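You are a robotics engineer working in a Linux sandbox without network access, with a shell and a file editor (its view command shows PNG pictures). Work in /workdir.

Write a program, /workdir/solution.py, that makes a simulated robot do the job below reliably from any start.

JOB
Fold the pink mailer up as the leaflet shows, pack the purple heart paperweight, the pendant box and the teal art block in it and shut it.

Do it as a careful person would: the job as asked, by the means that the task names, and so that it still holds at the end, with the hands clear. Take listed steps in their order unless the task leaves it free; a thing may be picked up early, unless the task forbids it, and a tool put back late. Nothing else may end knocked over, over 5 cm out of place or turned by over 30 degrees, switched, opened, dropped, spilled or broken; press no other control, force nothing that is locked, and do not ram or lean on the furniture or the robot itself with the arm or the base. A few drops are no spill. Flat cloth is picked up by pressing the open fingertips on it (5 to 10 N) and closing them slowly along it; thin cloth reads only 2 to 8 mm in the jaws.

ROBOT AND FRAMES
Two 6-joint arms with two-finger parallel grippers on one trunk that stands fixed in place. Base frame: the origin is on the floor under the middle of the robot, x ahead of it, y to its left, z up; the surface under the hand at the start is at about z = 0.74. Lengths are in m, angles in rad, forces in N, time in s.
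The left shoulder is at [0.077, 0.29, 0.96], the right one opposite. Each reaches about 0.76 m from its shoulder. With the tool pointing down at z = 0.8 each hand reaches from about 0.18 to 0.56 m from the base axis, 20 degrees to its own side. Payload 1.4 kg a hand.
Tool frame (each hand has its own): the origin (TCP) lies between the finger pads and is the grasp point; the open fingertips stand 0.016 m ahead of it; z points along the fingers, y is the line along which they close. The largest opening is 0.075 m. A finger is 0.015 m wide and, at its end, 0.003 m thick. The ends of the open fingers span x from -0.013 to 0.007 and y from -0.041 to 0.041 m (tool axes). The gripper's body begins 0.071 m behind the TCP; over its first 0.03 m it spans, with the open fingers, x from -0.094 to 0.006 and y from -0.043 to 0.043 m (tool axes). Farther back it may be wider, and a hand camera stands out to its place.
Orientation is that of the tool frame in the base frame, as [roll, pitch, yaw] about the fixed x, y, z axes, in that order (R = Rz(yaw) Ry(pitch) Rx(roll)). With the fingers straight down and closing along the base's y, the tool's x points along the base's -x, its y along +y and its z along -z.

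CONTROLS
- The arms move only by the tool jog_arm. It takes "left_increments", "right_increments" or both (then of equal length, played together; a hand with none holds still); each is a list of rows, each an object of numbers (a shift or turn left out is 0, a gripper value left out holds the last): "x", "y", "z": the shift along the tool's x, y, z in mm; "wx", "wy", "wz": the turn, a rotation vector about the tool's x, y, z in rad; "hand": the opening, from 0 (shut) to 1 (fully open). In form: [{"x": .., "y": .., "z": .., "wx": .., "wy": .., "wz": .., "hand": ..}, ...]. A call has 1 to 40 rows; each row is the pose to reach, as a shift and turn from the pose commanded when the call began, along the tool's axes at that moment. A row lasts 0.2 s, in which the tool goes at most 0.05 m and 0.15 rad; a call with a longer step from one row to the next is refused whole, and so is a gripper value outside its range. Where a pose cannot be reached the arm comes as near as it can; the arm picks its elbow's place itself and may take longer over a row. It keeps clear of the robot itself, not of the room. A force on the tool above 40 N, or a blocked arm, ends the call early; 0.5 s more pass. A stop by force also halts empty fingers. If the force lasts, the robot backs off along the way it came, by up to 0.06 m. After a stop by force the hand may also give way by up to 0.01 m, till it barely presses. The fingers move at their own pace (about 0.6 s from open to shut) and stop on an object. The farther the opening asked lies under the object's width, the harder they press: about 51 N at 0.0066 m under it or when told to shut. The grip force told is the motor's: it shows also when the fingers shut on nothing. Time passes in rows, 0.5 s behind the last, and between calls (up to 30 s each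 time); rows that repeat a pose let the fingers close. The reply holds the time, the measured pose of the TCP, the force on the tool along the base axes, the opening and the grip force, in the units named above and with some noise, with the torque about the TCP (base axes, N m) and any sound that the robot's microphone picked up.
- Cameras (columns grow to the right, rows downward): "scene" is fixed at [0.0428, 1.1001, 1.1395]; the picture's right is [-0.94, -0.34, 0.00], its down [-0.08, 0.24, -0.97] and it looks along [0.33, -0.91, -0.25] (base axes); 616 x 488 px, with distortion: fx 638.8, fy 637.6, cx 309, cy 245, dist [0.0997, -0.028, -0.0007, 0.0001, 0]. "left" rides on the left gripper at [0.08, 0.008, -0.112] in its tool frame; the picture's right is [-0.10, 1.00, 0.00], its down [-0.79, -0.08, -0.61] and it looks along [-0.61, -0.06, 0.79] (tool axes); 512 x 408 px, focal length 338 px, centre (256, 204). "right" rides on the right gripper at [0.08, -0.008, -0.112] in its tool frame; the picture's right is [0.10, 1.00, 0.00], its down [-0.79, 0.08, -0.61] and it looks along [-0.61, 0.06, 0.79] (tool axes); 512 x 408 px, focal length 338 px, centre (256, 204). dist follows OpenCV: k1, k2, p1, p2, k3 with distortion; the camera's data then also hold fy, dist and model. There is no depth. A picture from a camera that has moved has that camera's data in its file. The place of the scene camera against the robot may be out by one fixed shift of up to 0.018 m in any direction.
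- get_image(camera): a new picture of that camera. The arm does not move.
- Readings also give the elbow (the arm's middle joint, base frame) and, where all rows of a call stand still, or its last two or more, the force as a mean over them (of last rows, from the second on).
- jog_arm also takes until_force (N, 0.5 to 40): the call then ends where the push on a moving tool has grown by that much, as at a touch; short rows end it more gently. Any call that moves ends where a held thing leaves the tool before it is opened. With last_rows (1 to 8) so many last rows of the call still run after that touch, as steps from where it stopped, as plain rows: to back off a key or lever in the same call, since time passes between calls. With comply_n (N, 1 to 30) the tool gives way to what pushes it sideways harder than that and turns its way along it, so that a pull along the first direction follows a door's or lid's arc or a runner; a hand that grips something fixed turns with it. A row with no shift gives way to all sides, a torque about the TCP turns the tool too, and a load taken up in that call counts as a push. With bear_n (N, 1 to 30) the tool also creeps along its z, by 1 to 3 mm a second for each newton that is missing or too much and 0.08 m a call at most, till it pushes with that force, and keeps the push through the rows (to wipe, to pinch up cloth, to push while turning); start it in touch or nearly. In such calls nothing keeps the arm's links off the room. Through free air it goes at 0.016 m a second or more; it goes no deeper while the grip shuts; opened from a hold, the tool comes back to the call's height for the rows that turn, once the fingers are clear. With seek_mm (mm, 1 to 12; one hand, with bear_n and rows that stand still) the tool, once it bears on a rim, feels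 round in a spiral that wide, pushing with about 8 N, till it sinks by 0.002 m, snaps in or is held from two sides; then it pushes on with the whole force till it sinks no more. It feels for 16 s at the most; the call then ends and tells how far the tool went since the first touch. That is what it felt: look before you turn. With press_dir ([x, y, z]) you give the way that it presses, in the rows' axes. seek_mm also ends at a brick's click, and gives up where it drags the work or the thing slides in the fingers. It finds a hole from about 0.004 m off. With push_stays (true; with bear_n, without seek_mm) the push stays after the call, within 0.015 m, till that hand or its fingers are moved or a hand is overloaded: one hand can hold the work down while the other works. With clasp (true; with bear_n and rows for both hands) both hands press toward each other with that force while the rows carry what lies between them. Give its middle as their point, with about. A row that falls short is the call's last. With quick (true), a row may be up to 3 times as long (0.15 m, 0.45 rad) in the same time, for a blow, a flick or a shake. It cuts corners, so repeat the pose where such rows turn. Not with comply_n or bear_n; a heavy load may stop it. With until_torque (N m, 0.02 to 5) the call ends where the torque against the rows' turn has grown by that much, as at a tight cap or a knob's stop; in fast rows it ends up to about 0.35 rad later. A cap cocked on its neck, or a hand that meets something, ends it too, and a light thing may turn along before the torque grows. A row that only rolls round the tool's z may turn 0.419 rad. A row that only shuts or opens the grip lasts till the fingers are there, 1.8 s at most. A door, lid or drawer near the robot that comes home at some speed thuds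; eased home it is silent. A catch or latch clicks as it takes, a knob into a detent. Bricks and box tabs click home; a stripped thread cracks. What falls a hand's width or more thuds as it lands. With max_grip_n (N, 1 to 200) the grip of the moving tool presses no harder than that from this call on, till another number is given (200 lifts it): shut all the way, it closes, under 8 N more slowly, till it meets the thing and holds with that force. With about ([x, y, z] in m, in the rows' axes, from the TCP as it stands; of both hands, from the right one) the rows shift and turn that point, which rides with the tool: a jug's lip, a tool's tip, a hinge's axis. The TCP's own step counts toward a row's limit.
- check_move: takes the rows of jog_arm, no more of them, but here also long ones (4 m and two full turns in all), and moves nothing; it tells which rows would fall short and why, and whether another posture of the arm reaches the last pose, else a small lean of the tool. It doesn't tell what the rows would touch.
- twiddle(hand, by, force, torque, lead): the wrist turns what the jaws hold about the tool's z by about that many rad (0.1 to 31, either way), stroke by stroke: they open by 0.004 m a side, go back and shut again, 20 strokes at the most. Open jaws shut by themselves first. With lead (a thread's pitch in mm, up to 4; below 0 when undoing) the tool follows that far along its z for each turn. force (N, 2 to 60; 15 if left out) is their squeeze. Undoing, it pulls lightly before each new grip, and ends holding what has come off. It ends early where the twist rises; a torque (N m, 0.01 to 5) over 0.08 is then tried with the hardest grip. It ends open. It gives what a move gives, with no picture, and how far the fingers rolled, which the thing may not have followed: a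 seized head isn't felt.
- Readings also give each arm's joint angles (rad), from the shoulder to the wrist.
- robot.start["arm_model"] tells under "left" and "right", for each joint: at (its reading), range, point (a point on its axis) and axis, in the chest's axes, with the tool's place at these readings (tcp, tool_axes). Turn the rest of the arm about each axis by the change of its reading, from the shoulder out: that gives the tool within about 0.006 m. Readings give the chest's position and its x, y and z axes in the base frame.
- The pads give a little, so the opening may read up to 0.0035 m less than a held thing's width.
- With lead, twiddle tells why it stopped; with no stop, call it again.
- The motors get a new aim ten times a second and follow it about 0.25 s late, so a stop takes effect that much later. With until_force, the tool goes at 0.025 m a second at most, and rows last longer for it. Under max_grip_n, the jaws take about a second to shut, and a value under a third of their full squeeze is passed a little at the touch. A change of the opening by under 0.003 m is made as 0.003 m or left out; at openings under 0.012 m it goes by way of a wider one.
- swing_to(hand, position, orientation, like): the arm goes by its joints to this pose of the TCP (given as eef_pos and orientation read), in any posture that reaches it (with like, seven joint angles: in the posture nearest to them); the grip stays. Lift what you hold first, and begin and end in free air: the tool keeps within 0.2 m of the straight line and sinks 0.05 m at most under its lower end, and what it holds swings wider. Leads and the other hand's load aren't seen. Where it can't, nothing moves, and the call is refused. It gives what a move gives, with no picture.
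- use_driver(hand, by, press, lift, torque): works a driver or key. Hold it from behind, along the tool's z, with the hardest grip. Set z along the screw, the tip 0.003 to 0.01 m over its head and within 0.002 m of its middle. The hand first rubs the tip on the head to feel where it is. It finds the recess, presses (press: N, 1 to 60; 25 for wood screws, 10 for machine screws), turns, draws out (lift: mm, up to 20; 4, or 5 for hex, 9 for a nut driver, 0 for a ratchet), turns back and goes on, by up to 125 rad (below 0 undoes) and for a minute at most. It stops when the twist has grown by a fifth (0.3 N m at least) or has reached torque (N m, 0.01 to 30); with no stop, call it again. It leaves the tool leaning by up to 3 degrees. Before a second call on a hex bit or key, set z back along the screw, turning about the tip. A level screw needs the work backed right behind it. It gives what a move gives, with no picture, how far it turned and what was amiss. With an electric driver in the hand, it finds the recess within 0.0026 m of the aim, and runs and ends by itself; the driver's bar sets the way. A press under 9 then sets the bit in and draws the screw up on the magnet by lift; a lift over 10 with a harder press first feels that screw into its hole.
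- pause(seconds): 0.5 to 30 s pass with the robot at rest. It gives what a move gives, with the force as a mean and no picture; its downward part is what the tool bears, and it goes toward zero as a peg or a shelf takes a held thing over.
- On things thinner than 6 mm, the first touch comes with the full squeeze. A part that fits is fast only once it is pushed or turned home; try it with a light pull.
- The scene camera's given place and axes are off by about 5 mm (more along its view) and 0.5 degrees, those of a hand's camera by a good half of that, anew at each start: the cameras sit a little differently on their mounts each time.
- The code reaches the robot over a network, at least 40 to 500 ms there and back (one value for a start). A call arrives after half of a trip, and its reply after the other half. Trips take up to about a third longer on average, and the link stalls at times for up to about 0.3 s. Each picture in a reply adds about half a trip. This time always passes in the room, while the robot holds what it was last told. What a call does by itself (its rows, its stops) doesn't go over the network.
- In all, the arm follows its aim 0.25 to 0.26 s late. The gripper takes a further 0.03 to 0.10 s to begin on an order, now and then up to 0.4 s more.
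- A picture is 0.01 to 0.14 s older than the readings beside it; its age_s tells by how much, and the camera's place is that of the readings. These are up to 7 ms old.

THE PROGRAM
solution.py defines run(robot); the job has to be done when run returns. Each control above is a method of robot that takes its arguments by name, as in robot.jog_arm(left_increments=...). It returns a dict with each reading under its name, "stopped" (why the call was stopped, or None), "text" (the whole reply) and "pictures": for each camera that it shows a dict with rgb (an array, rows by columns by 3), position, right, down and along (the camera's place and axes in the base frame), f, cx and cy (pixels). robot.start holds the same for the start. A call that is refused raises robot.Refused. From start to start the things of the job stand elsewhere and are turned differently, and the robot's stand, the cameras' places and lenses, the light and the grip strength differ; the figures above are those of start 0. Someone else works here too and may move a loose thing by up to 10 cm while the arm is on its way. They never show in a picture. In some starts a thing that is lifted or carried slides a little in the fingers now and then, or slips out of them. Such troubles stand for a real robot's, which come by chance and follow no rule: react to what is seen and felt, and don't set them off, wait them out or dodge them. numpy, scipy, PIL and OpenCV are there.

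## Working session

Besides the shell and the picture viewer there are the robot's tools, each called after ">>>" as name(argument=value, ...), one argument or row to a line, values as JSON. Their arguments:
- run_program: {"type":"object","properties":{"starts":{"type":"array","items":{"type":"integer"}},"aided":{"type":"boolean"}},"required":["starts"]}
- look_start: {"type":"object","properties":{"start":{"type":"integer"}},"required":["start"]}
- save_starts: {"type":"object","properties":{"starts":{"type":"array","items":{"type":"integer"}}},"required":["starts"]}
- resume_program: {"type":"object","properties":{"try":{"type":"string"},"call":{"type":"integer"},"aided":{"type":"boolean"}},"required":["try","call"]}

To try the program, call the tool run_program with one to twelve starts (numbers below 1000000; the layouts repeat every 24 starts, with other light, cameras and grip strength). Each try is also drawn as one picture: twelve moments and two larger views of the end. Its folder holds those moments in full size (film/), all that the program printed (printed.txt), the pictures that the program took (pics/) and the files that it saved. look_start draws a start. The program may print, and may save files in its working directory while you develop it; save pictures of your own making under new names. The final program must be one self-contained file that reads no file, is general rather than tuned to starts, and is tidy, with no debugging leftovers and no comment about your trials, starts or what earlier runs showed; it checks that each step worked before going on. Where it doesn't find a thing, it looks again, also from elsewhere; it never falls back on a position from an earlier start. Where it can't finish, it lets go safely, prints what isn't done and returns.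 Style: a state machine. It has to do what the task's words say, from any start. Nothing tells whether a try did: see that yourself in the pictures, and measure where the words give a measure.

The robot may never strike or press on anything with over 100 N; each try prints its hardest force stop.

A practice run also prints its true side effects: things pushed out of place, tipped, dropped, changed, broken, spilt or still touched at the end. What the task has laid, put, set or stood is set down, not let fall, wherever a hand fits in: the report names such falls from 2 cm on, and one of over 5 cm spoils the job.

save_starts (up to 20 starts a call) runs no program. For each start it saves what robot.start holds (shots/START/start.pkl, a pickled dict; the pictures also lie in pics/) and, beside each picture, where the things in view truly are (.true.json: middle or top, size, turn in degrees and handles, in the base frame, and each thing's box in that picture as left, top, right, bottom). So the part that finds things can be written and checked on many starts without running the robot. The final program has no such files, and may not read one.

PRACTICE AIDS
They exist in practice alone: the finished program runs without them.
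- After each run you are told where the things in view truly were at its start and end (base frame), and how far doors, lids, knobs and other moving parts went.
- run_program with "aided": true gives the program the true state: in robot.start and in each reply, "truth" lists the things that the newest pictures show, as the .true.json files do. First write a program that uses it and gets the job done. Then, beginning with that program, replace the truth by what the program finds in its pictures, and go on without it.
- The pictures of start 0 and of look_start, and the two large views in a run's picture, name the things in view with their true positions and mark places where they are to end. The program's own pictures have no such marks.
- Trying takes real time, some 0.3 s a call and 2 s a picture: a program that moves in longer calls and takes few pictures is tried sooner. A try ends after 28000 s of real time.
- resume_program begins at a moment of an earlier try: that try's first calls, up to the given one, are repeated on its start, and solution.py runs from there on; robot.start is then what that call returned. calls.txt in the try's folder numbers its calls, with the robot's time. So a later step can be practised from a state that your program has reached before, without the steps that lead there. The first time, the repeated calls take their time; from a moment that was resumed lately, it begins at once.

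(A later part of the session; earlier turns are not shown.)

```bash
cd /workdir; cat s/fold.py
```

```text
def tip_on(name, mailer, x, y, off, angles):
    """The point that lies `off` outside a panel at (x, y) of the flat blank (mm), in the mailer's frame."""
    return apply(mailer.panel(name, angles), mm(x, y, -off))


class Flap:
    """A flap of the blank that is lifted from the table by the side of the shut fingers at its edge."""

    def __init__(self, hand, crease, inward, length, closing, aside):
        self.hand, self.crease, self.inward, self.length, self.closing, self.aside = hand, crease, inward, length, closing, aside
        self.on = TIP + [0, np.sign(closing @ inward) * .0015, 0]

    def along(self, angle):
        """From the flap's edge to its crease."""
        return self.inward * np.cos(angle * DEG) - UP * np.sin(angle * DEG)

    def edge(self, angle):
        return self.crease - self.length * self.along(angle)

    def pose(self, point, forward, aside):
        return hand_pose(point, forward * self.inward - UP + aside * self.aside, self.closing, self.on)

    def pry(self, preload, top=28):
        """Lift the flat flap a little way by friction, so that it keeps a bend; tell whether the finger kept its edge."""
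        def at(angle, outside=0., height=0.):
            return self.pose(self.edge(angle) - outside * self.inward + height * UP, -np.tan((2 + .62 * angle) * DEG), .3)

        hand = self.hand
        hand.go(at(0, .005, .03), at(0, .005, .006), gap=0)
        hand.follow([at(0, .005, z) for z in (.003, 0, 0)], pushes=np.outer([0, 0, -6], UP))
        height = hand.where(self.on)[2]
        hand.follow([at(0, d, height) for d in (.005, .002, 0, 0, 0)], pushes=np.outer([0, .3, .6, 1, 1], preload * self.inward) - 5 * UP)
        for angles in np.split(np.linspace(0, top, 9)[1:], [5]):
            hand.follow([at(a, 0, height) for a in angles], pushes=[preload * self.along(a) + 1.5 * UP for a in angles])
            kept = (hand.where(self.on) - self.edge(angles[-1])) @ self.inward < .013
            if not kept:
                break
            hand.rig.pause(4)
        hand.go(hand.goal, at(0, .012, .03))
        return kept

    def fold(self, first, top, preload):
        """Fold the flap from where it stands to well past upright, and hold it there till the crease has set."""
        overlap = min(.012, self.edge(first)[2] - .001)

        def at(angle, away=(0, 0, 0)):
            over = np.clip((angle - 80) / 25, 0, 1)
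            face = self.edge(angle) + .011 * self.along(angle) + .003 * self.along(angle + 90)
            point = (self.edge(angle) - overlap * UP) * (1 - over) + face * over
            return self.pose(point + away, np.interp(angle, [10, 50, 130], [0, .2, .3]), np.interp(angle, [35, 110], [.3, .85]))

        def push(angle):
            return preload * np.clip((70 - angle) / 35, 0, 1) * self.along(angle) + (2.5 + 2 * (angle > 135)) * self.along(angle - 90)

        outside = -(.008 + first * .0002) * self.inward
        self.hand.go(at(first, outside + .04 * UP), at(first, outside), gap=0)
        self.hand.follow([at(first, outside / 2)] + [at(first)] * 3, pushes=np.outer([0, .4, .8, 1], preload * self.inward))
        angles = sweep(first, top, 6)[1:]
        self.hand.follow([at(a) for a in angles], pushes=[push(a) for a in angles])
        self.hand.rig.pause(10)
        self.hand.go(*[at(a) for a in sweep(top, 80, 10)], at(80, -.015 * self.inward + .03 * UP))


class Folder:
    """The moves that fold the mailer. One hand always holds it while the other works."""

    def __init__(self, rig, mailer):
        self.rig, self.mailer = rig, mailer
        self.left, self.right = (Hand(rig, side, mailer) for side in SIDES)

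    def other(self, hand):
        return self.left if hand is self.right else self.right

    def hold_down(self, x, y, aside, back=0., force=19):
        T = hand_pose(mm(x, y, 3), lean([-1, -back, 0], 42), -Y)
        self.right.go(shift(.03 * UP) @ T, shift(.006 * UP) @ T, shift(.003 * UP) @ T, gap=0)
        self.right.bear(T, force, aside)

    def leave_floor(self):
        self.right.go(shift(mm(20, 0, 60)) @ self.right.goal, shift(mm(110, -35, 110)) @ self.right.goal)

    def stand_up(self, name, flap, preload):
        first = self.mailer.angles[name]
        if first > 9 or any(flap.pry(preload) for _ in range(3)):
            flap.fold(max(first, 12), 158, .7 * preload)
        self.leave_floor()

    def front_wall(self):
        self.hold_down(12, 26, -5 * Y, .4)
        self.stand_up('front', Flap(self.left, mm(-48, -51.5, 0), Y, .0585, Y, X), 9)

    def handle(self):
        """Stand the left back ear up, as a handle for the back wall."""
        self.hold_down(60, 75, -3 * X)
        self.stand_up('back earL', Flap(self.left, mm(-85, 75, 0), X, .0463, -X, .6 * Y), 7)

    def on_handle(self, back):
        point = tip_on('back earL', self.mailer, -111, 85, -1.5, {'back': back, 'back earL': 90})
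        return hand_pose(point, lean(Y, back + self.wrist_lead), -X)

    def turn_back_wall(self, angle, down=6):
        angles = sweep(self.mailer.angles['back'], angle, 5)
        self.left.follow([self.on_handle(a) for a in [*angles, angle]], pushes=-down * UP)
        self.mailer.angles['back'] = angle

    def hold_back_wall(self):
        """Take the back wall by its ear and turn it as far towards upright as the wrist goes; tell where it will spring back to."""
        first = self.mailer.angles['back']
        self.wrist_lead = max(13 - 1.3 * first, -43)
        self.left.pinch(self.on_handle(first), approach=.035)
        self.turn_back_wall(min(91, 53 - self.wrist_lead))
        return .6 * self.mailer.angles['back'] - 7

    def drop_back_wall(self, angle):
        self.turn_back_wall(angle + 2, 0)
        self.left.let_go(back=.035)
        self.mailer.angles['back'] = angle

    def ratchet(self):
        """Work the back wall up in strokes: each starts from where the last one sprang back to."""
        while self.mailer.angles['back'] < 38:
            sprung = self.hold_back_wall()
            self.rig.pause(7)
            self.drop_back_wall(sprung)

    def raise_back_wall(self):
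        self.hold_down(30, 0, (0, 0, 0), force=10)
        self.ratchet()
        self.left.free()
        self.leave_floor()

    def on_front_wall(self, hand, angle):
        pointing = [-hand.sign * np.sin(40 * DEG), np.cos(40 * DEG), 0]
        return self.mailer.panel('front', {'front': angle}) @ hand_pose(mm(hand.sign * 45, -90, 1.5), pointing, -hand.sign * UP)

    def hold_front_wall(self, hand, down=7):
        hand.pinch(self.on_front_wall(hand, self.mailer.angles['front']))
        hand.follow([self.on_front_wall(hand, 90)] * 2, pushes=-down * UP)
        self.mailer.angles['front'] = 90

    def carry_home(self):
        """Take the mailer by its front wall and slide it back to the work place."""
        def awkwardness(hand):
            short = hand.arm.solve(self.mailer.frame @ drawn_back(self.on_front_wall(hand, 90), .06), hand.arm.chain.at)[1]
            return short + .01 * hand.sign * self.mailer.place[1]

        hand = min(self.left, self.right, key=awkwardness)
        self.hold_front_wall(hand, 0)
        hand.go(inv(self.mailer.frame) @ on_table(*WORK_PLACE) @ hand.goal, speed=.05)
        hand.free()
        self.mailer.place = WORK_PLACE.copy()

    def ear(self, hand, wall, top=172):
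        """Fold an ear in with the shut fingers, from outside. The back wall, which nothing holds, sways with the push."""
        name, h = f'{wall} ear{hand.tag}', hand.sign
        heading = [-h, .2, 0]

        def at(angle, away=(0, 0, 0)):
            back = np.interp(angle, [-20, 70, 165], [self.mailer.angles['back'], 75, 65])
            point = tip_on(name, self.mailer, h * 116, 86.5 if wall == 'back' else -86.5, 5.5, {name: angle, 'back': back})
            return hand_pose(point + mm(*away), lean(heading, 38), np.cross(UP, heading))

        self.hold_front_wall(self.other(hand))
        first, wide = min(self.mailer.angles[name] - 28, 55), -14 * (wall == 'front')
        hand.go(at(first, (h * 50, wide - 15, 60)), at(first, (h * 35, wide, 0)), gap=0)
        hand.follow(hand.line(at(first, (0, wide, 0)), at(first)) + [at(a) for a in sweep(first, top, 10)] + [at(top)])
        self.rig.pause(10)
        hand.go(at(120), at(95), at(95, (h * 30, 0, 50)))
        hand.rest()
        self.other(hand).free()

    @contextmanager
    def borne_on(self, hand, x=76, y=-15, gap=.04):
        """Bear on the top of a side wall meanwhile. Fingertips that slip off it or too far in are set down anew."""
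        point = mm(hand.sign * x, y, min(64, 9 + .7 * x))
        for _ in range(3):
            T = hand_pose(point, lean(-hand.sign * X, 55), -hand.sign * Y)
            hand.go(shift(mm(hand.sign * 50, -20, 70)) @ T, shift(.02 * UP) @ T, gap=gap)
            hand.follow([shift(.008 * UP) @ T, T, T, T], pushes=np.outer([0, 0, 0, -1.5], UP))
            hand.bear(T, 19)
            inward, _, height = hand.where() * [hand.sign, 0, 1]
            if height > .05 and inward > (.08 if x > 80 else .06):
                break
            hand.go(drawn_back(T, .02))
            point += -hand.sign * .003 * X if height < .05 else (height - point[2]) * UP + hand.sign * .001 * X
        else:
            raise Failure(f'the {hand.side} hand finds no hold on the side wall')
        yield
        hand.go(T, shift(mm(hand.sign * 5, 0, 20)) @ T, shift(mm(hand.sign * 50, -20, 70)) @ T)

    def astride(self, hand, z, x=85., y=-12, tilt=27):
        return hand_pose(mm(hand.sign * x, y, z), lean(Y, tilt), -X)

    def on_roll(self, hand, outer, curl, tilt, gap, off):
        """The finger that leads the side flap, `off` outside it near its edge."""
        h, tag = hand.sign, hand.tag
        point = tip_on('inner' + tag, self.mailer, h * 196.5, -12, off, {'outer' + tag: outer, 'top' + tag: curl / 2, 'inner' + tag: curl / 2})
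        turn = rot(Y * h * tilt * DEG)
        return hand_pose(point, turn @ lean(Y, 27), turn @ -X, TIP + [0, h * gap / 2, 0])

    def roll(self, hand):
        """Roll a side wall over the ears. The other hand, which holds the mailer, tips it so that a finger gets under the flap."""
        holder, h = self.other(hand), hand.sign
        held = holder.goal
        tipped = hinge(mm(-h * 88, 0, 0), Y, -h * 7 * DEG) @ held
        under = self.on_roll(hand, 15, 0, 45, 0, 14)
        hand.go(shift(mm(h * 40, 0, 60)) @ under, shift(mm(h * 40, 0, 0)) @ under, gap=0)
        holder.go(tipped, speed=.05)
        hand.go(under, speed=.08)
        holder.follow([blend(tipped, held, .5), held, held], pushes=np.outer([0, -3, -8], UP))
        hand.follow([self.on_roll(hand, a, 0, 45, 0, 2 + 14 * np.tan(max(0, 55 - a) * DEG)) for a in np.linspace(15, 90, 12)])
        curls = np.r_[10:171:10, 175, 175]
        gaps = np.interp(curls, [0, 20, 80, 110, 140, 160, 175], [0, 0, .07, .065, .045, .03, .018])
        with suppress(Slipped):  # the inner wall may snap in ahead of the finger
            hand.follow([self.on_roll(hand, 90, c, np.interp(c, [0, 100, 130], [45, 8, 0]), g, 1) for c, g in zip(curls, gaps)], gaps)
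        self.mailer.angles |= {name + hand.tag: 90 for name in ('outer', 'top', 'inner')}

    def reroll(self, hand):
        """Gather a side wall that has sprung half open between the open fingers."""
        h = hand.sign

        def at(x, z, tilt, gap):
            turn = rot(Y * h * tilt * DEG)
            return hand_pose(mm(h * x, -12, z), turn @ lean(Y, 27), turn @ -X, TIP - [0, h * gap / 2, 0])

        hand.go(at(160, 100, 32, FULL_GAP), at(150, 30, 32, FULL_GAP), gap=FULL_GAP)
        hand.go(at(90, 33, 32, FULL_GAP), speed=.06)
        steps = np.linspace(0, 3, 18)
        gaps = np.interp(steps, [0, 1, 2, 3], [FULL_GAP, .046, .038, .018])
        with suppress(Slipped):
            hand.follow([at(90, np.interp(s, [2, 3], [33, 22]), np.interp(s, [1, 2], [32, 0]), gap) for s, gap in zip(steps, gaps)], gaps)

    def seat(self, hand, clicks):
        """Squeeze the roll till its tab is over the slot, stroke the inner wall down with a light grip, and press the tab home."""
        for force in (6, 9, 5):
            with suppress(Failure):
                self.squeeze(hand)
                for _ in range(3):
                    hand.follow([self.astride(hand, 26, 84)] * 3, max_grip_n=force)
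                    if hand.arm.squeeze < force + 4:
                        break
                hand.follow([self.astride(hand, z, 84) for z in (23, 20, 16, 12, 9, 9)], pushes=-4 * UP, until_force=22)
            hand.free()
            if self.rig.clicks == clicks:
                with self.borne_on(hand, gap=.02):
                    self.rig.pause(1)
            if self.rig.clicks > clicks:
                return
            hand.go(drawn_back(self.astride(hand, 26, 82), .07), self.astride(hand, 26, 82), gap=.04)
        hand.free()

    def squeeze(self, hand):
        for _ in range(3):
            hand.follow([self.astride(hand, 26, 82)] * 4, 0., max_grip_n=200)
            self.rig.pause(1.5)
            if hand.arm.gap < .012:
                return
        raise Failure('the side wall does not close up')

    def side_wall(self, hand, clicks):
        if hand is self.right:
            self.ratchet()
            self.hold_back_wall()
        else:
            self.right.pinch(self.astride(self.right, 36, y=10, tilt=47))
        if self.mailer.angles['outer' + hand.tag] < 25:
            self.roll(hand)
        else:
            self.reroll(hand)
        self.seat(hand, clicks)
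        hand.rest()
        self.other(hand).free()
```

```bash
cd /workdir; cat s/hand.py s/job.py
```

```text
UP = np.array([0, 0, 1.])
X, Y = np.eye(3)[:2]
TIP = np.array([.003, 0, .016])
FULL_GAP = .075


def mm(*values):
    return np.array(values, float) / 1000


def shift(vector):
    return pose(p=vector)


def hand_pose(point, pointing, closing, on=TIP):
    """Tool pose whose fingers point and close as given, with the tool's point `on` at `point`."""
    z = unit(pointing)
    y = unit(np.asarray(closing, float) - z * (z @ closing))
    R = np.array([np.cross(y, z), y, z]).T
    return pose(R, np.asarray(point) - R @ on)


def drawn_back(T, distance):
    return T @ shift([0, 0, -distance])


def lean(towards, degrees):
    """The direction that leans from straight down towards a level direction."""
    return np.cos(degrees * DEG) * -UP + np.sin(degrees * DEG) * unit([*towards[:2], 0])


def sweep(first, last, step):
    return np.linspace(first, last, int(abs(last - first) / step) + 2)


def park_pose(sign):
    return pose(DOWN, [.26, -sign * .36, .98])


def rest_pose(sign):
    """Where a hand waits and looks at the work place."""
    heading = unit([-sign, .8, 0])
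    return on_table(*WORK_PLACE) @ hand_pose(mm(sign * 165, -70, 215), lean(heading, 10), np.cross(UP, heading))


class Room:
    frame = np.eye(4)


ROOM = Room()


class Hand:
    """One hand, moved about in the frame of a thing. Its sign is that of the mailer's x on its side."""

    def __init__(self, rig, side, thing):
        self.rig, self.side, self.arm, self.thing = rig, side, rig[side], thing
        self.sign, self.tag = (1, 'R') if side == 'right' else (-1, 'L')

    @property
    def goal(self):
        """The pose to which the hand was last sent."""
        return inv(self.thing.frame) @ self.arm.goal

    def where(self, on=TIP):
        return apply(inv(self.thing.frame) @ self.arm.loaded(), on)

    def rows(self, poses, gaps=None, pushes=(0, 0, 0)):
        """Rows through these poses; the joints are led on by as much as they give under the pushes."""
        frame, q, rows = self.thing.frame, self.arm.aim_q, []
        hands = np.broadcast_to(self.arm.hand if gaps is None else np.divide(gaps, FULL_GAP), len(poses))
        for T, hand, push in zip(poses, hands, np.broadcast_to(pushes, (len(poses), 3))):
            q, short = self.arm.solve(frame @ T, q)
            if short > .004:
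                raise Failure(f'the {self.side} hand cannot reach {np.round((frame @ T)[:3, 3], 3)}')
            rows.append((q + self.arm.give(q, frame[:3, :3] @ push), float(hand), frame @ T))
        return rows

    def follow(self, poses, gaps=None, pushes=(0, 0, 0), **options):
        self.rig.play({self.side: self.rows(poses, gaps, pushes)}, **options)

    def line(self, *goals, speed=.16):
        """Poses, one for each row, along straight lines through the goals."""
        poses = [self.goal]
        for B in goals:
            A = poses[-1]
            seconds = max(np.linalg.norm(B[:3, 3] - A[:3, 3]) / speed, np.linalg.norm(rotvec(A[:3, :3].T @ B[:3, :3])) / .6)
            count = max(1, int(np.ceil(seconds / .2)))
            poses += [blend(A, B, (k + 1) / count) for k in range(count)]
        return poses

    def go(self, *goals, gap=None, speed=.16):
        self.follow(self.line(*goals, speed=speed), gap)

    def swing(self, T, slack=.004):
        """Go through free air to this pose, or to within `slack` of it."""
        q, short = self.arm.solve(self.thing.frame @ T, self.arm.chain.at)
        if short > slack:
            raise Failure(f'the {self.side} hand cannot reach {np.round((self.thing.frame @ T)[:3, 3], 3)}')
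        if np.abs(q - self.arm.aim_q).max() > .005:
            self.rig.swing(self.side, np.clip(q, *(self.arm.chain.range + [.02, -.02]).T))

    def park(self):
        self.swing(inv(self.thing.frame) @ park_pose(self.sign))

    def rest(self):
        self.go(inv(self.thing.frame) @ rest_pose(self.sign), gap=FULL_GAP)

    def look(self):
        return View(self.rig.robot.get_image(camera=self.side)['pictures'][self.side], self.arm)

    def grip(self, gap, force=200):
        self.rig.play({self.side: [(self.arm.aim_q, gap / FULL_GAP, self.arm.goal)] * 2}, max_grip_n=force)

    def bear(self, T, force, aside=(0, 0, 0)):
        """Bear on what the fingertips touch at T with this force, then push aside as well."""
        push = .7 * force
        self.follow([T] * 4, pushes=np.outer([.2, .6, 1, 1], -push * UP))
        push += np.clip(.7 * (force - self.arm.force[2]), -.4 * force, .4 * force)
        self.follow([T] * 3, pushes=np.outer([.4, .8, 1], aside) - push * UP)

    def pinch(self, T, gap=.035, force=45, approach=.06):
        """Take hold of card at T."""
        self.go(drawn_back(T, approach), gap=gap)
        self.go(T, speed=.09)
        self.grip(0, force)
        if not .0012 < self.arm.gap < .013:
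            raise Failure(f'the {self.side} hand did not get hold of the card')

    def let_go(self, gap=.03, back=.06):
        self.grip(gap)
        self.go(drawn_back(self.goal, back))

    def free(self):
        """Stop pushing, wherever the hand is, let go and draw back."""
        here = inv(self.thing.frame) @ self.arm.loaded()
        self.follow([here] * 2)
        if .001 < self.arm.gap < .02:
            self.grip(self.arm.gap + .02)
        if self.where()[2] < .17:
            self.go(drawn_back(here, .07))


# What a state does, how to tell that it is done, which parts of the mailer it may bend and to which angles it should bring them.
State = namedtuple('State', 'name act done parts hoped tries', defaults=(None, (), {}, 4))
EARS = ('back earL', 'back earR', 'front earL', 'front earR')


class Job:
    """The state machine. After each state both cameras inspect the work, and what they show decides the next state."""

    def __init__(self, robot):
        self.rig, self.mailer, self.items = Rig(robot), Mailer(WORK_PLACE), make_items()
        self.folder, self.packer = Closer(self.rig, self.mailer), Packer(self.rig, self.mailer, self.items)
        self.hands = self.folder.right, self.folder.left
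        self.tries, self.clicks_before, self.calibrated = Counter(), Counter(), False
        self.plan = self.make_plan()

    def make_plan(self):
        """The steps of the leaflet that are still to do, in their order."""
        folder, left, right = self.folder, self.folder.left, self.folder.right

        def past(crease, angle):
            return lambda: self.mailer.angles[crease] > angle

        def ear(hand, wall):
            name = f'{wall} ear{hand.tag}'
            return State(f'fold the {hand.side} {wall} ear in', lambda: folder.ear(hand, wall), past(name, 72), ('back', 'front') + EARS, {name: 90})

        def side_wall(hand, parts):
            return State(f'roll the {hand.side} side wall over', lambda: self.lock_side(hand), lambda: self.is_locked(hand), parts, rolled(hand.tag))

        def pack(item):
            return State(f'pack the {item.name}', lambda: self.packer.pack(item), lambda: item.packed, tries=6)

        def wing(hand):
            name = 'wing' + hand.tag
            return State(f'fold the {hand.side} wing in', lambda: folder.wing(hand), past(name, 83), ('lid', 'wingR', 'wingL'), {name: 99})

        return [State('stand the front wall up', folder.front_wall, past('front', 74), ('front',), {'front': 84}),
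                State('fold the left back ear in', folder.handle, past('back earL', 74), ('back earL', 'back', 'front'), {'back earL': 100}),
                State('stand the back wall up', folder.raise_back_wall, past('back', 32), ('tipped', 'back earL', 'front'), {'back': 42}),
                ear(right, 'back'), ear(right, 'front'), ear(left, 'front'),
                side_wall(right, ('back', 'sideR', 'front') + EARS), side_wall(left, ('sideL', 'front earL', 'back earL')),
                *map(pack, self.items), wing(right), wing(left),
                State('fold the tuck flap', folder.crease_tuck, past('tuck', 45), ('lid', 'wingR', 'wingL'), {'tuck': 65}),
                State('shut the lid', folder.shut, self.is_shut, ('lid', 'wingR', 'wingL'), {'lid': 90, 'tuck': 90})]

    def calibrate(self):
        self.mailer.place = Survey(self.rig).run()
        self.calibrated = True

    def is_rolled(self, hand):
        outer, top, inner = (self.mailer.angles[name + hand.tag] for name in ('outer', 'top', 'inner'))
        return outer > 78 and top + inner > 155

    def lock_side(self, hand):
        if not self.is_rolled(hand):
            self.clicks_before[hand.tag] = self.rig.clicks
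        self.folder.side_wall(hand, self.clicks_before[hand.tag])

    def is_locked(self, hand):
        """A rolled wall is locked once its tab has been heard to click."""
        return self.is_rolled(hand) and self.rig.clicks > self.clicks_before[hand.tag]

    def is_shut(self):
        return self.mailer.angles['lid'] > 84 and min(self.mailer.angles[name] for name in ('tuck', 'wingL', 'wingR')) > 70

    def next_state(self):
        """Whatever has to be put right first, else the next step of the plan; None when all is done."""
        while self.plan and self.plan[0].done():
            self.plan.pop(0)
        if not self.plan:
            return None
        if not self.calibrated:
            return State('find the mailer', self.calibrate, tries=3)
        if self.packer.lost() or not self.packer.table.any():
            return State('find the things to pack', self.packer.search, tries=14)
        for item in self.items * (not self.mailer.is_box):
            name = f'move the {item.name} out of the way'
            if self.packer.in_the_way(item) or not self.tries[name] and not self.packer.packing_move(item, item.frame):
                return State(name, lambda: self.packer.set_aside(item), tries=6)
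        shift, turn = np.linalg.norm(self.mailer.astray[:2]), abs(self.mailer.astray[2])
        if self.mailer.angles['front'] < 30 and (shift > .014 or turn > 5 * DEG):
            return State('slide the blank to the work place', lambda: drag(self.rig, self.mailer), tries=10)
        if self.mailer.angles['front'] > 60 and (shift > .025 or turn > 9 * DEG) and self.mailer.angles['lid'] < 12:
            return State('slide the mailer back to the work place', self.folder.carry_home, None, self.plan[0].parts, tries=6)
        return self.plan[0]

    def withdraw(self):
        """Let go of whatever the hands hold, and take them clear of the work."""
        for hand in self.hands:
            with suppress(Failure):
                hand.free()
        for hand in self.hands:
            with suppress(Failure):
                hand.go(shift(max(.22 - hand.where()[2], 0) * UP) @ hand.goal)
            with suppress(Failure):
                hand.park()

    def inspect(self, state):
        """Look at the work from both sides, and note where the mailer, its flaps and the things are."""
        for hand in self.hands:
            try:
                hand.rest()
            except Failure:
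                self.withdraw()
                for hand in self.hands:
                    hand.swing(inv(self.mailer.frame) @ rest_pose(hand.sign))
        views = [hand.look() for hand in self.hands]
        vars(self.mailer).update(vars(track(views, self.mailer, state.parts, state.hoped)))
        for item in self.items:
            if not item.packed:
                item.find(views, self.mailer, .62)

    def step(self, state):
        self.tries[state.name] += 1
        try:
            state.act()
        except Failure as failure:
            print(f'Trying to {state.name}: {failure}')
            self.withdraw()
        if self.calibrated:
            self.inspect(state)

    def run(self):
        try:
            while state := self.next_state():
                if self.tries[state.name] >= state.tries:
                    raise Failure(f'could not {state.name}')
                self.step(state)
            print('The mailer is folded, packed and shut.')
        except Failure as failure:
            self.withdraw()
            print(f'Stopped: {failure}. Not done:', '; '.join(state.name for state in self.plan))


def run(robot):
    Job(robot).run()
```

```bash
cd /workdir; cat s/pack.py s/items.py
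```

```text
# Balls (x, y, z, radius) that stand for the open gripper and its camera.
BODY = mm(*[(x, sign * y, z, r) for x, y, z, r in ((0, 40, 11, 6), (-15, 48, -15, 20), (-25, 52, -55, 28), (-70, 52, -60, 26)) for sign in (1, -1)],
          (40, 0, -112, 10), (88, 0, -116, 20), (-44, 0, -120, 35))
CAMERA = BODY[-2, :3]
# From where a hand looks over the table: ahead, to its own side, the bearing of its camera and its lean.
OUTLOOKS = ((.27, .22, 0, 0), (.42, .17, 0, 14), (.3, .33, 20, 4), (.27, .05, 0, 0))
Move = namedtuple('Move', 'hand grasp goal')


def paint(image, points):
    """Mark the hull of these points on the table's grid."""
    cells = np.round((np.asarray(points)[:, :2] - GRID[0, 0, :2]) / CELL).astype('i4')
    cv2.fillConvexPoly(image, cv2.convexHull(cells), 1)


def room_beside(marked):
    """How far each cell of the table's grid is from the marked ones."""
    return cv2.distanceTransform((marked == 0).astype('u1'), cv2.DIST_L2, 5) * CELL


class Packer:
    """Finds the things to be packed, moves them out of the way of the folding, and puts them into the mailer."""

    def __init__(self, rig, mailer, items):
        self.rig, self.mailer, self.items = rig, mailer, items
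        self.hands = [Hand(rig, side, ROOM) for side in SIDES]
        self.table = np.zeros(GRID.shape[:2], 'f4')

    def lost(self):
        return [item for item in self.items if item.frame is None]

    def search(self):
        """Look into the mailer and then over the whole table for the things, and note where the table is bare."""
        for hand in self.hands * self.mailer.is_box:
            view = self.peek(hand)
            for item in self.lost():
                item.find([view], self.mailer, .45)
            if not self.lost():
                return
        views = []
        for hand in self.hands:
            hand.park()
        for hand in self.hands:
            for ahead, aside, turn, tilt in OUTLOOKS:
                heading = rot(-hand.sign * turn * DEG * UP) @ X
                hand.swing(hand_pose([ahead, -hand.sign * aside, TABLE + .24], lean(heading, tilt), np.cross(UP, heading)), .03)
                views.append(hand.look())
            hand.park()
        self.table += sum(view.from_above((view.blue - .5) * (view.free() & ~view.pink)) for view in views)
        for item in self.items:
            if not item.packed:
                item.find(views, self.mailer, .4)

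    def peek(self, hand):
        """A view of the floor of the folded mailer."""
        hand.go(self.mailer.frame @ hand_pose(mm(hand.sign * 100, -15, 215), -UP, -hand.sign * Y), gap=FULL_GAP)
        view = hand.look()
        hand.rest()
        return view

    def work_room(self):
        """How far each cell of the table is from where the blank and the hands will sweep."""
        swept = np.zeros(self.table.shape, 'u1')
        for share in np.linspace(0, 1, 16):
            for slab in SLABS:
                paint(swept, apply(on_table(*(self.mailer.place + share * self.mailer.astray)), slab))
        paint(swept, apply(on_table(*WORK_PLACE), [(*corner, 0) for corner in rectangle(290, 45, -10)]))
        return room_beside(swept)

    def in_the_way(self, item):
        return sample(self.work_room(), (item.frame[:2, 3] - GRID[0, 0, :2])[None] / CELL, 1.)[0] < .048

    def clearance(self, item, T, mailer):
        """How far the open gripper at T stays from the mailer and the other things."""
        solids = [(frame, slab, THICK) for frame, slab in zip(mailer.poses(), SLABS)]
        solids += [(other.frame, np.vstack(other.parts), Item.HEIGHT) for other in self.items if other is not item and other.frame is not None]
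        least = np.inf
        for frame, corners, height in solids:
            outline = cv2.convexHull(corners[:, :2].astype('f4'))
            for (x, y, z), radius in zip(apply(inv(frame) @ T, BODY[:, :3]), BODY[:, 3]):
                least = min(least, np.hypot(min(cv2.pointPolygonTest(outline, (x, y), True), 0), max(z - height, -z, 0)) - radius)
        return least

    def strain(self, hand, item, frame, grasp, mailer):
        """How awkward this grasp is with the thing at that pose: 0 at best, infinite if it cannot be done."""
        T, shoulder = frame @ grasp.pose, hand.arm.chain.point[0]
        outward = bearing(T[:3, 3] - shoulder)
        if abs(wrapped(bearing(frame[:3, :3] @ grasp.heading) - outward)) > 85 * DEG or np.linalg.norm(apply(T, CAMERA) - shoulder) > .56:
            return np.inf
        q, short = hand.arm.solve(T, hand.arm.chain.at)
        ahead = min(apply(hand.arm.chain.fk(q), np.array([CAMERA, TIP]))[:, 0] - [.184, .232])  # of the robot's own body
        margin = np.abs(q[:, None] - hand.arm.chain.range).min() / DEG
        clearance = self.clearance(item, T, mailer)
        if short > .001 or margin < 6 or clearance < -.005 or ahead < 0:
            return np.inf
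        return max(0, 1 - margin / 30) + max(0, 1 - clearance / .015) + max(0, 1.5 - ahead / .02) + abs(grasp.tilt - 24) / 40

    def packing_move(self, item, frame):
        """The best move that takes the thing from this pose to its slot in the mailer, or None."""
        slot, moves, hand = item.slot, [], self.hands[int(frame[1, 3] < 0)]
        box = self.mailer if self.mailer.is_box else Mailer(WORK_PLACE, OPEN_BOX)
        for grasp in item.grasps([slot.tilt]):
            if grasp.width == item.size.max():
                off_centre = apply(grasp.pose, TIP) @ grasp.heading
                goal = box.frame @ pose(rot(UP * (90 * DEG - bearing(grasp.heading))), mm(slot.x, slot.y, 3) - off_centre / 2 * Y)
                moves.append((self.strain(hand, item, frame, grasp, box), Move(hand, grasp, goal)))
        strain, move = min(moves, key=lambda entry: entry[0])
        return move if strain < np.inf else None

    def bare_spots(self, item):
        """Places on the table where the thing is out of the way, and how much room each has to spare."""
        bare = cv2.morphologyEx((self.table > 0).astype('u1'), cv2.MORPH_CLOSE, (ring(0, .06) > 0).astype('u1'))
        others = np.zeros_like(bare)
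        for other in self.items:
            if other is not item and other.frame is not None and not other.packed:
                paint(others, apply(other.frame, np.vstack(other.parts)))
        room = np.min([self.work_room() - .056, room_beside(1 - bare) - .042, room_beside(others) - .056], 0)[::2, ::2]
        return GRID[::2, ::2][room > 0], room[room > 0]

    def clearing_move(self, item):
        """A move that takes the thing to a bare spot, if possible to one from which it can be packed, or None."""
        def handiest(hand, tilt):
            return min(((self.strain(hand, item, item.frame, grasp, self.mailer), hand, grasp) for grasp in item.grasps([tilt])), key=lambda hold: hold[0])

        spots, room = self.bare_spots(item)
        second_best = None
        for strain, hand, grasp in sorted((handiest(hand, tilt) for hand in self.hands for tilt in (24, 12, 45, 0)), key=lambda hold: hold[0]):
            shoulder = hand.arm.chain.point[0]
            away = np.linalg.norm((spots - shoulder)[:, :2], axis=1)
            order = np.argsort(np.abs(away - (.55 if item.slot.tilt > 30 else .36)) + .3 * np.abs(spots[:, 1] - item.frame[1, 3]) - 3 * np.minimum(room, .012))
            for spot, turn in product(spots[order][:90:3] if strain < np.inf else [], (0, 25, -25, 50, -50)):
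                goal = on_table(*spot[:2], bearing(spot - shoulder) + turn * DEG - bearing(grasp.heading))
                half_way = shift(.06 * UP) @ blend(item.frame, goal, .5)
                if self.strain(hand, item, goal, grasp, self.mailer) < 1.5 and self.strain(hand, item, half_way, grasp, Mailer(self.mailer.place)) < np.inf:
                    if self.packing_move(item, goal):
                        return Move(hand, grasp, goal)
                    second_best = second_best or Move(hand, grasp, goal)
        return second_best

    def reach_for(self, item, plan):
        """Bring a hand up to the thing, and plan anew for as long as it is not where it was thought to be."""
        for _ in range(3):
            move, expected = plan(), item.frame
            if move is None:
                raise Failure(f'no way to move the {item.name}')
            ready = drawn_back(expected @ move.grasp.pose, .07)
            for hand in self.hands:
                hand.park()
            move.hand.swing(shift(.08 * UP) @ ready, .02)
            move.hand.go(ready, gap=FULL_GAP)
            if not item.find([move.hand.look()], self.mailer, .5):
                item.frame = None
                raise Failure(f'the {item.name} is not where it was')
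            if np.linalg.norm(item.frame[:3, 3] - expected[:3, 3]) < .015:
                turns = [abs(wrapped(bearing(item.frame[:3, :3] @ grasp.heading) - bearing(expected[:3, :3] @ move.grasp.heading))) if
                         grasp.width == move.grasp.width else np.inf for grasp in item.grasps([move.grasp.tilt])]
                grasp = list(item.grasps([move.grasp.tilt]))[np.argmin(turns)]
                if min(turns) < 15 * DEG:
                    return Move(move.hand, grasp, move.goal @ pose(rot(UP * (bearing(move.grasp.heading) - bearing(grasp.heading)))))
            move.hand.go(shift(.08 * UP) @ move.hand.goal)
        raise Failure(f'the {item.name} does not stay in its place')

    def carry(self, item, move, way, slide=0.):
        """Pick the thing up, take it through the poses of the way and set it down at the move's goal."""
        hand, grasp, start = move.hand, move.grasp, item.frame @ move.grasp.pose
        way = [shift(.024 * UP) @ start] + [T @ grasp.pose for T in way]
        T, ahead = move.goal @ grasp.pose, slide * (move.goal[:3, :3] @ grasp.heading)
        hand.go(drawn_back(start, .04), start, speed=.08)
        hand.grip(0, 45)
        item.frame = None
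        if abs(hand.arm.gap - grasp.width) > .006:
            self.release(hand, FULL_GAP)
            raise Failure(f'the fingers did not close on the {item.name}')
        try:
            hand.go(*way, speed=.12)
            hand.go(shift(.022 * UP) @ T, speed=.08)
        except Slipped:
            raise
        except Failure:
            passed = np.argmin([np.linalg.norm((P - hand.goal)[:3, 3]) for P in way])
            with suppress(Failure):
                hand.go(*way[max(passed - 1, 0)::-1], speed=.1)
            self.set_down(hand, shift((start - hand.goal)[2, 3] * UP) @ hand.goal, FULL_GAP)
            raise
        self.set_down(hand, T, grasp.width + .007, ahead)

    def set_down(self, hand, T, gap, ahead=(0, 0, 0)):
        """Lower the thing in the hand to T, slide it ahead and let go of it; where it meets something, it is let go there."""
        with suppress(Failure):
            hand.follow(hand.line(shift(.002 * UP) @ T, shift(.002 * UP + ahead) @ T, speed=.025), until_force=12)
            hand.go(shift(-.002 * UP + ahead) @ T)
        self.release(hand, gap)

    def release(self, hand, gap):
        hand.grip(gap)
        hand.go(drawn_back(hand.goal, .03), speed=.06)
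        hand.go(drawn_back(hand.goal, .08))

    def set_aside(self, item):
        move = self.reach_for(item, lambda: self.clearing_move(item))
        way = self.way_round(item.frame, move.goal) if self.mailer.angles['front'] > 20 else []
        self.carry(item, move, way + [shift(.024 * UP) @ move.goal])
        move.hand.grip(FULL_GAP)
        item.find([move.hand.look()], self.mailer, .5)
        move.hand.go(shift(.06 * UP) @ move.hand.goal)
        move.hand.park()

    def way_round(self, first, last):
        """Poses of a thing on its way from one pose to another, past the side of the upright lid and over the walls."""
        first, last = (inv(self.mailer.frame) @ T for T in (first, last))

        def outside(T):
            x, y, _ = T[:3, 3]
            wide = np.copysign(max(abs(x), .225), x)
            return [(x, y, .03), (wide, y, .04), (wide, min(y, -.035), .074)] if y > .03 or abs(x) > .2 else [(x, y, .074)]

        if first[0, 3] * last[0, 3] > 0 and min(abs(first[0, 3]), abs(last[0, 3])) > .11:
            points = outside(first)[:2] + outside(last)[:2][::-1]
        else:
            points = outside(first) + ([(last[0, 3], -.035, .074)] if abs(last[0, 3]) < HALF_X else outside(last)[::-1])
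        return [self.mailer.frame @ pose(blend(first, last, min(k / 2, 1))[:3, :3], point) for k, point in enumerate(points)]

    def pack(self, item):
        if self.packing_move(item, item.frame) is None:
            self.set_aside(item)
        else:
            move = self.reach_for(item, lambda: self.packing_move(item, item.frame))
            inward = self.mailer.frame[:3, :3] @ mm(0, np.clip(item.slot.y, -17, 10) - item.slot.y, 71)
            self.carry(item, move, self.way_round(item.frame, move.goal) + [shift(inward) @ move.goal], item.slot.slide / 1000)


def rectangle(half_x, half_y, y=0.):
    return mm(*[(a * half_x, y + b * half_y) for a in (1, -1) for b in (1, -1)])


def half_heart(order):
    """The square of the heart with one of its lobes."""
    turns = np.linspace(-90, 90, 9) * DEG
    return mm((-24, -24), (-24, 8), *(np.c_[np.cos(turns), np.sin(turns)] * 16 + [8, -8]))[:, ::order]


def ring(inner, outer):
    distance = np.hypot(*np.mgrid[-12:13, -12:13]) * CELL
    kernel = ((distance >= inner) & (distance <= outer)).astype('f4')
    return kernel / kernel.sum()


Grasp = namedtuple('Grasp', 'pose width heading tilt')
Slot = namedtuple('Slot', 'x y tilt slide')


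class Item:
    """A thing to be packed: a flat prism of convex parts, known by its colour. Its origin is under its middle."""
    HEIGHT = .016

    def __init__(self, name, parts, colour, size, slot, waist=0.):
        self.name, self.colour, self.size, self.slot, self.waist = name, colour, mm(*size), slot, waist
        self.parts = [np.array([(*corner, z) for corner in part for z in (0, self.HEIGHT)]) for part in parts]
        self.frame, self.packed = None, False

    def grasps(self, tilts):
        """The ways to take it across two opposite sides, in its own frame."""
        for heading in (X, Y, -X, -Y):
            closing = np.cross(UP, heading)
            for tilt in tilts:
                point = np.clip(self.waist * heading.sum() + .002, -.006, .004) * heading + .004 * UP
                yield Grasp(hand_pose(point, lean(heading, tilt), closing), np.abs(closing[:2]) @ self.size, heading, tilt)

    def evidence(self, view):
        """For each pixel: 1 where it has this thing's colour, -1 where it shows table or card."""
        mine = self.colour(view) * 1.
        _, patches, stats, _ = cv2.connectedComponentsWithStats(cv2.morphologyEx(view.pink.astype('u1'), cv2.MORPH_OPEN, np.ones((4, 4))))
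        card = (patches > 0) & (stats[patches, cv2.CC_STAT_AREA] > 3000)
        streaks = np.where(cv2.morphologyEx((mine > 0).astype('u1'), cv2.MORPH_CLOSE, np.ones((13, 13))), .8, -.3)
        evidence = np.where((view.blue | card) & (mine < 1), -1, np.where(mine > 0, 1, streaks))
        return cv2.GaussianBlur(evidence.astype('f4'), (0, 0), 1.2) * view.free()

    def cover(self, view, evidence):
        """A function that sums the evidence in the outline of this thing at a pose, and tells the outline's area."""
        to_camera = inv(view.camera())

        def summed(T):
            corners = [view.pixels(apply(to_camera @ T, part)) for part in self.parts]
            low = np.clip(np.vstack(corners).min(0), 0, np.array(evidence.shape[::-1]) - 1).astype(int)
            high = np.maximum(np.vstack(corners).max(0).astype(int) + 2, low + 1)
            patch = evidence[low[1]:high[1], low[0]:high[0]]
            outline = np.zeros(patch.shape, 'u1')
            for part in corners:
                cv2.fillConvexPoly(outline, cv2.convexHull(((part - low) * 16).astype('i4')), 1, shift=4)
            return patch[outline > 0].sum(), cv2.contourArea(cv2.convexHull(np.vstack(corners).astype('f4')))
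        return summed

    def seen_in(self, view, mailer):
        """How clearly the view shows this thing (0 to 1), and its pose there."""
        walls = shows_walls(view, mailer)
        evidence = self.evidence(view)
        mine, ground = (view.from_above(image, self.HEIGHT) for image in (self.colour(view) * (evidence > 0) * ~walls, (evidence < -.6) | walls))
        alone = cv2.filter2D(mine, -1, ring(0, .018)) * cv2.filter2D(ground, -1, ring(.04, .055))
        if alone.max() < .24:
            return 0., None
        spot, cover = GRID.reshape(-1, 3)[alone.argmax()], self.cover(view, evidence * ~walls)
        level = shift(THICK * UP * on_floor(spot, mailer))

        def placed(state):
            return level @ on_table(state['x'] / 1000, state['y'] / 1000, state['yaw'] * DEG)

        def score(state):
            return cover(placed(state))[0]

        steps = [{'x': 1}, {'y': 1}, {'yaw': 2}, {'x': .7, 'y': .7}, {'x': .7, 'y': -.7}]
        seeds = [climb(score, dict(x=spot[0] * 1000, y=spot[1] * 1000, yaw=yaw), steps[:3], (4, 2)) for yaw in range(0, 360, 30)]
        T = placed(max((climb(score, seed, steps, (2, 1, .5)) for seed in sorted(seeds, key=score)[-4:]), key=score))
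        total, area = cover(T)
        return total / (area + 100), T

    def find(self, views, mailer, least):
        """Note where this thing is, if one of the views shows it clearly enough."""
        clearness, T = max((self.seen_in(view, mailer) for view in views), key=lambda seen: seen[0])
        if clearness > least:
            self.frame, self.packed = T, mailer.is_box and on_floor(T[:3, 3], mailer)
        return bool(clearness > least)


def on_floor(point, mailer):
    return bool((np.abs(apply(inv(mailer.frame), point)[:2]) < [HALF_X, HALF_Y]).all())


def shows_walls(view, mailer):
    """The pixels that show a raised panel of the mailer."""
    poses = mailer.poses()
    raised = [False] + [apply(T, slab.mean(0))[2] > TABLE + .012 for T, slab in zip(poses, SLABS)]
    return np.array(raised)[Sketch(view, 1).draw(poses)]


def purple(view):
    return (view.yellow < -.18) & (view.red > .05) & (view.red + view.yellow < .4)


def red_on_black(view):
    black = (view.bright < .4 * np.percentile(view.bright, 75)) & ~view.blue
    return np.maximum((view.red > .75) & (view.yellow < .2), .3 * black)


def teal(view):
    return (view.red < -.36) & (view.yellow > -.12)


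def make_items():
    return [Item('purple heart paperweight', [half_heart(1), half_heart(-1)], purple, (48, 48), Slot(-32, -17.5, 24, 0), -.008),
            Item('pendant box', [rectangle(27.5, 22.5)], red_on_black, (55, 45), Slot(23, 24, 45, 5)),
            Item('teal art block', [rectangle(22.5, 22.5)], teal, (45, 45), Slot(27, -21.5, 24, 6))]
```

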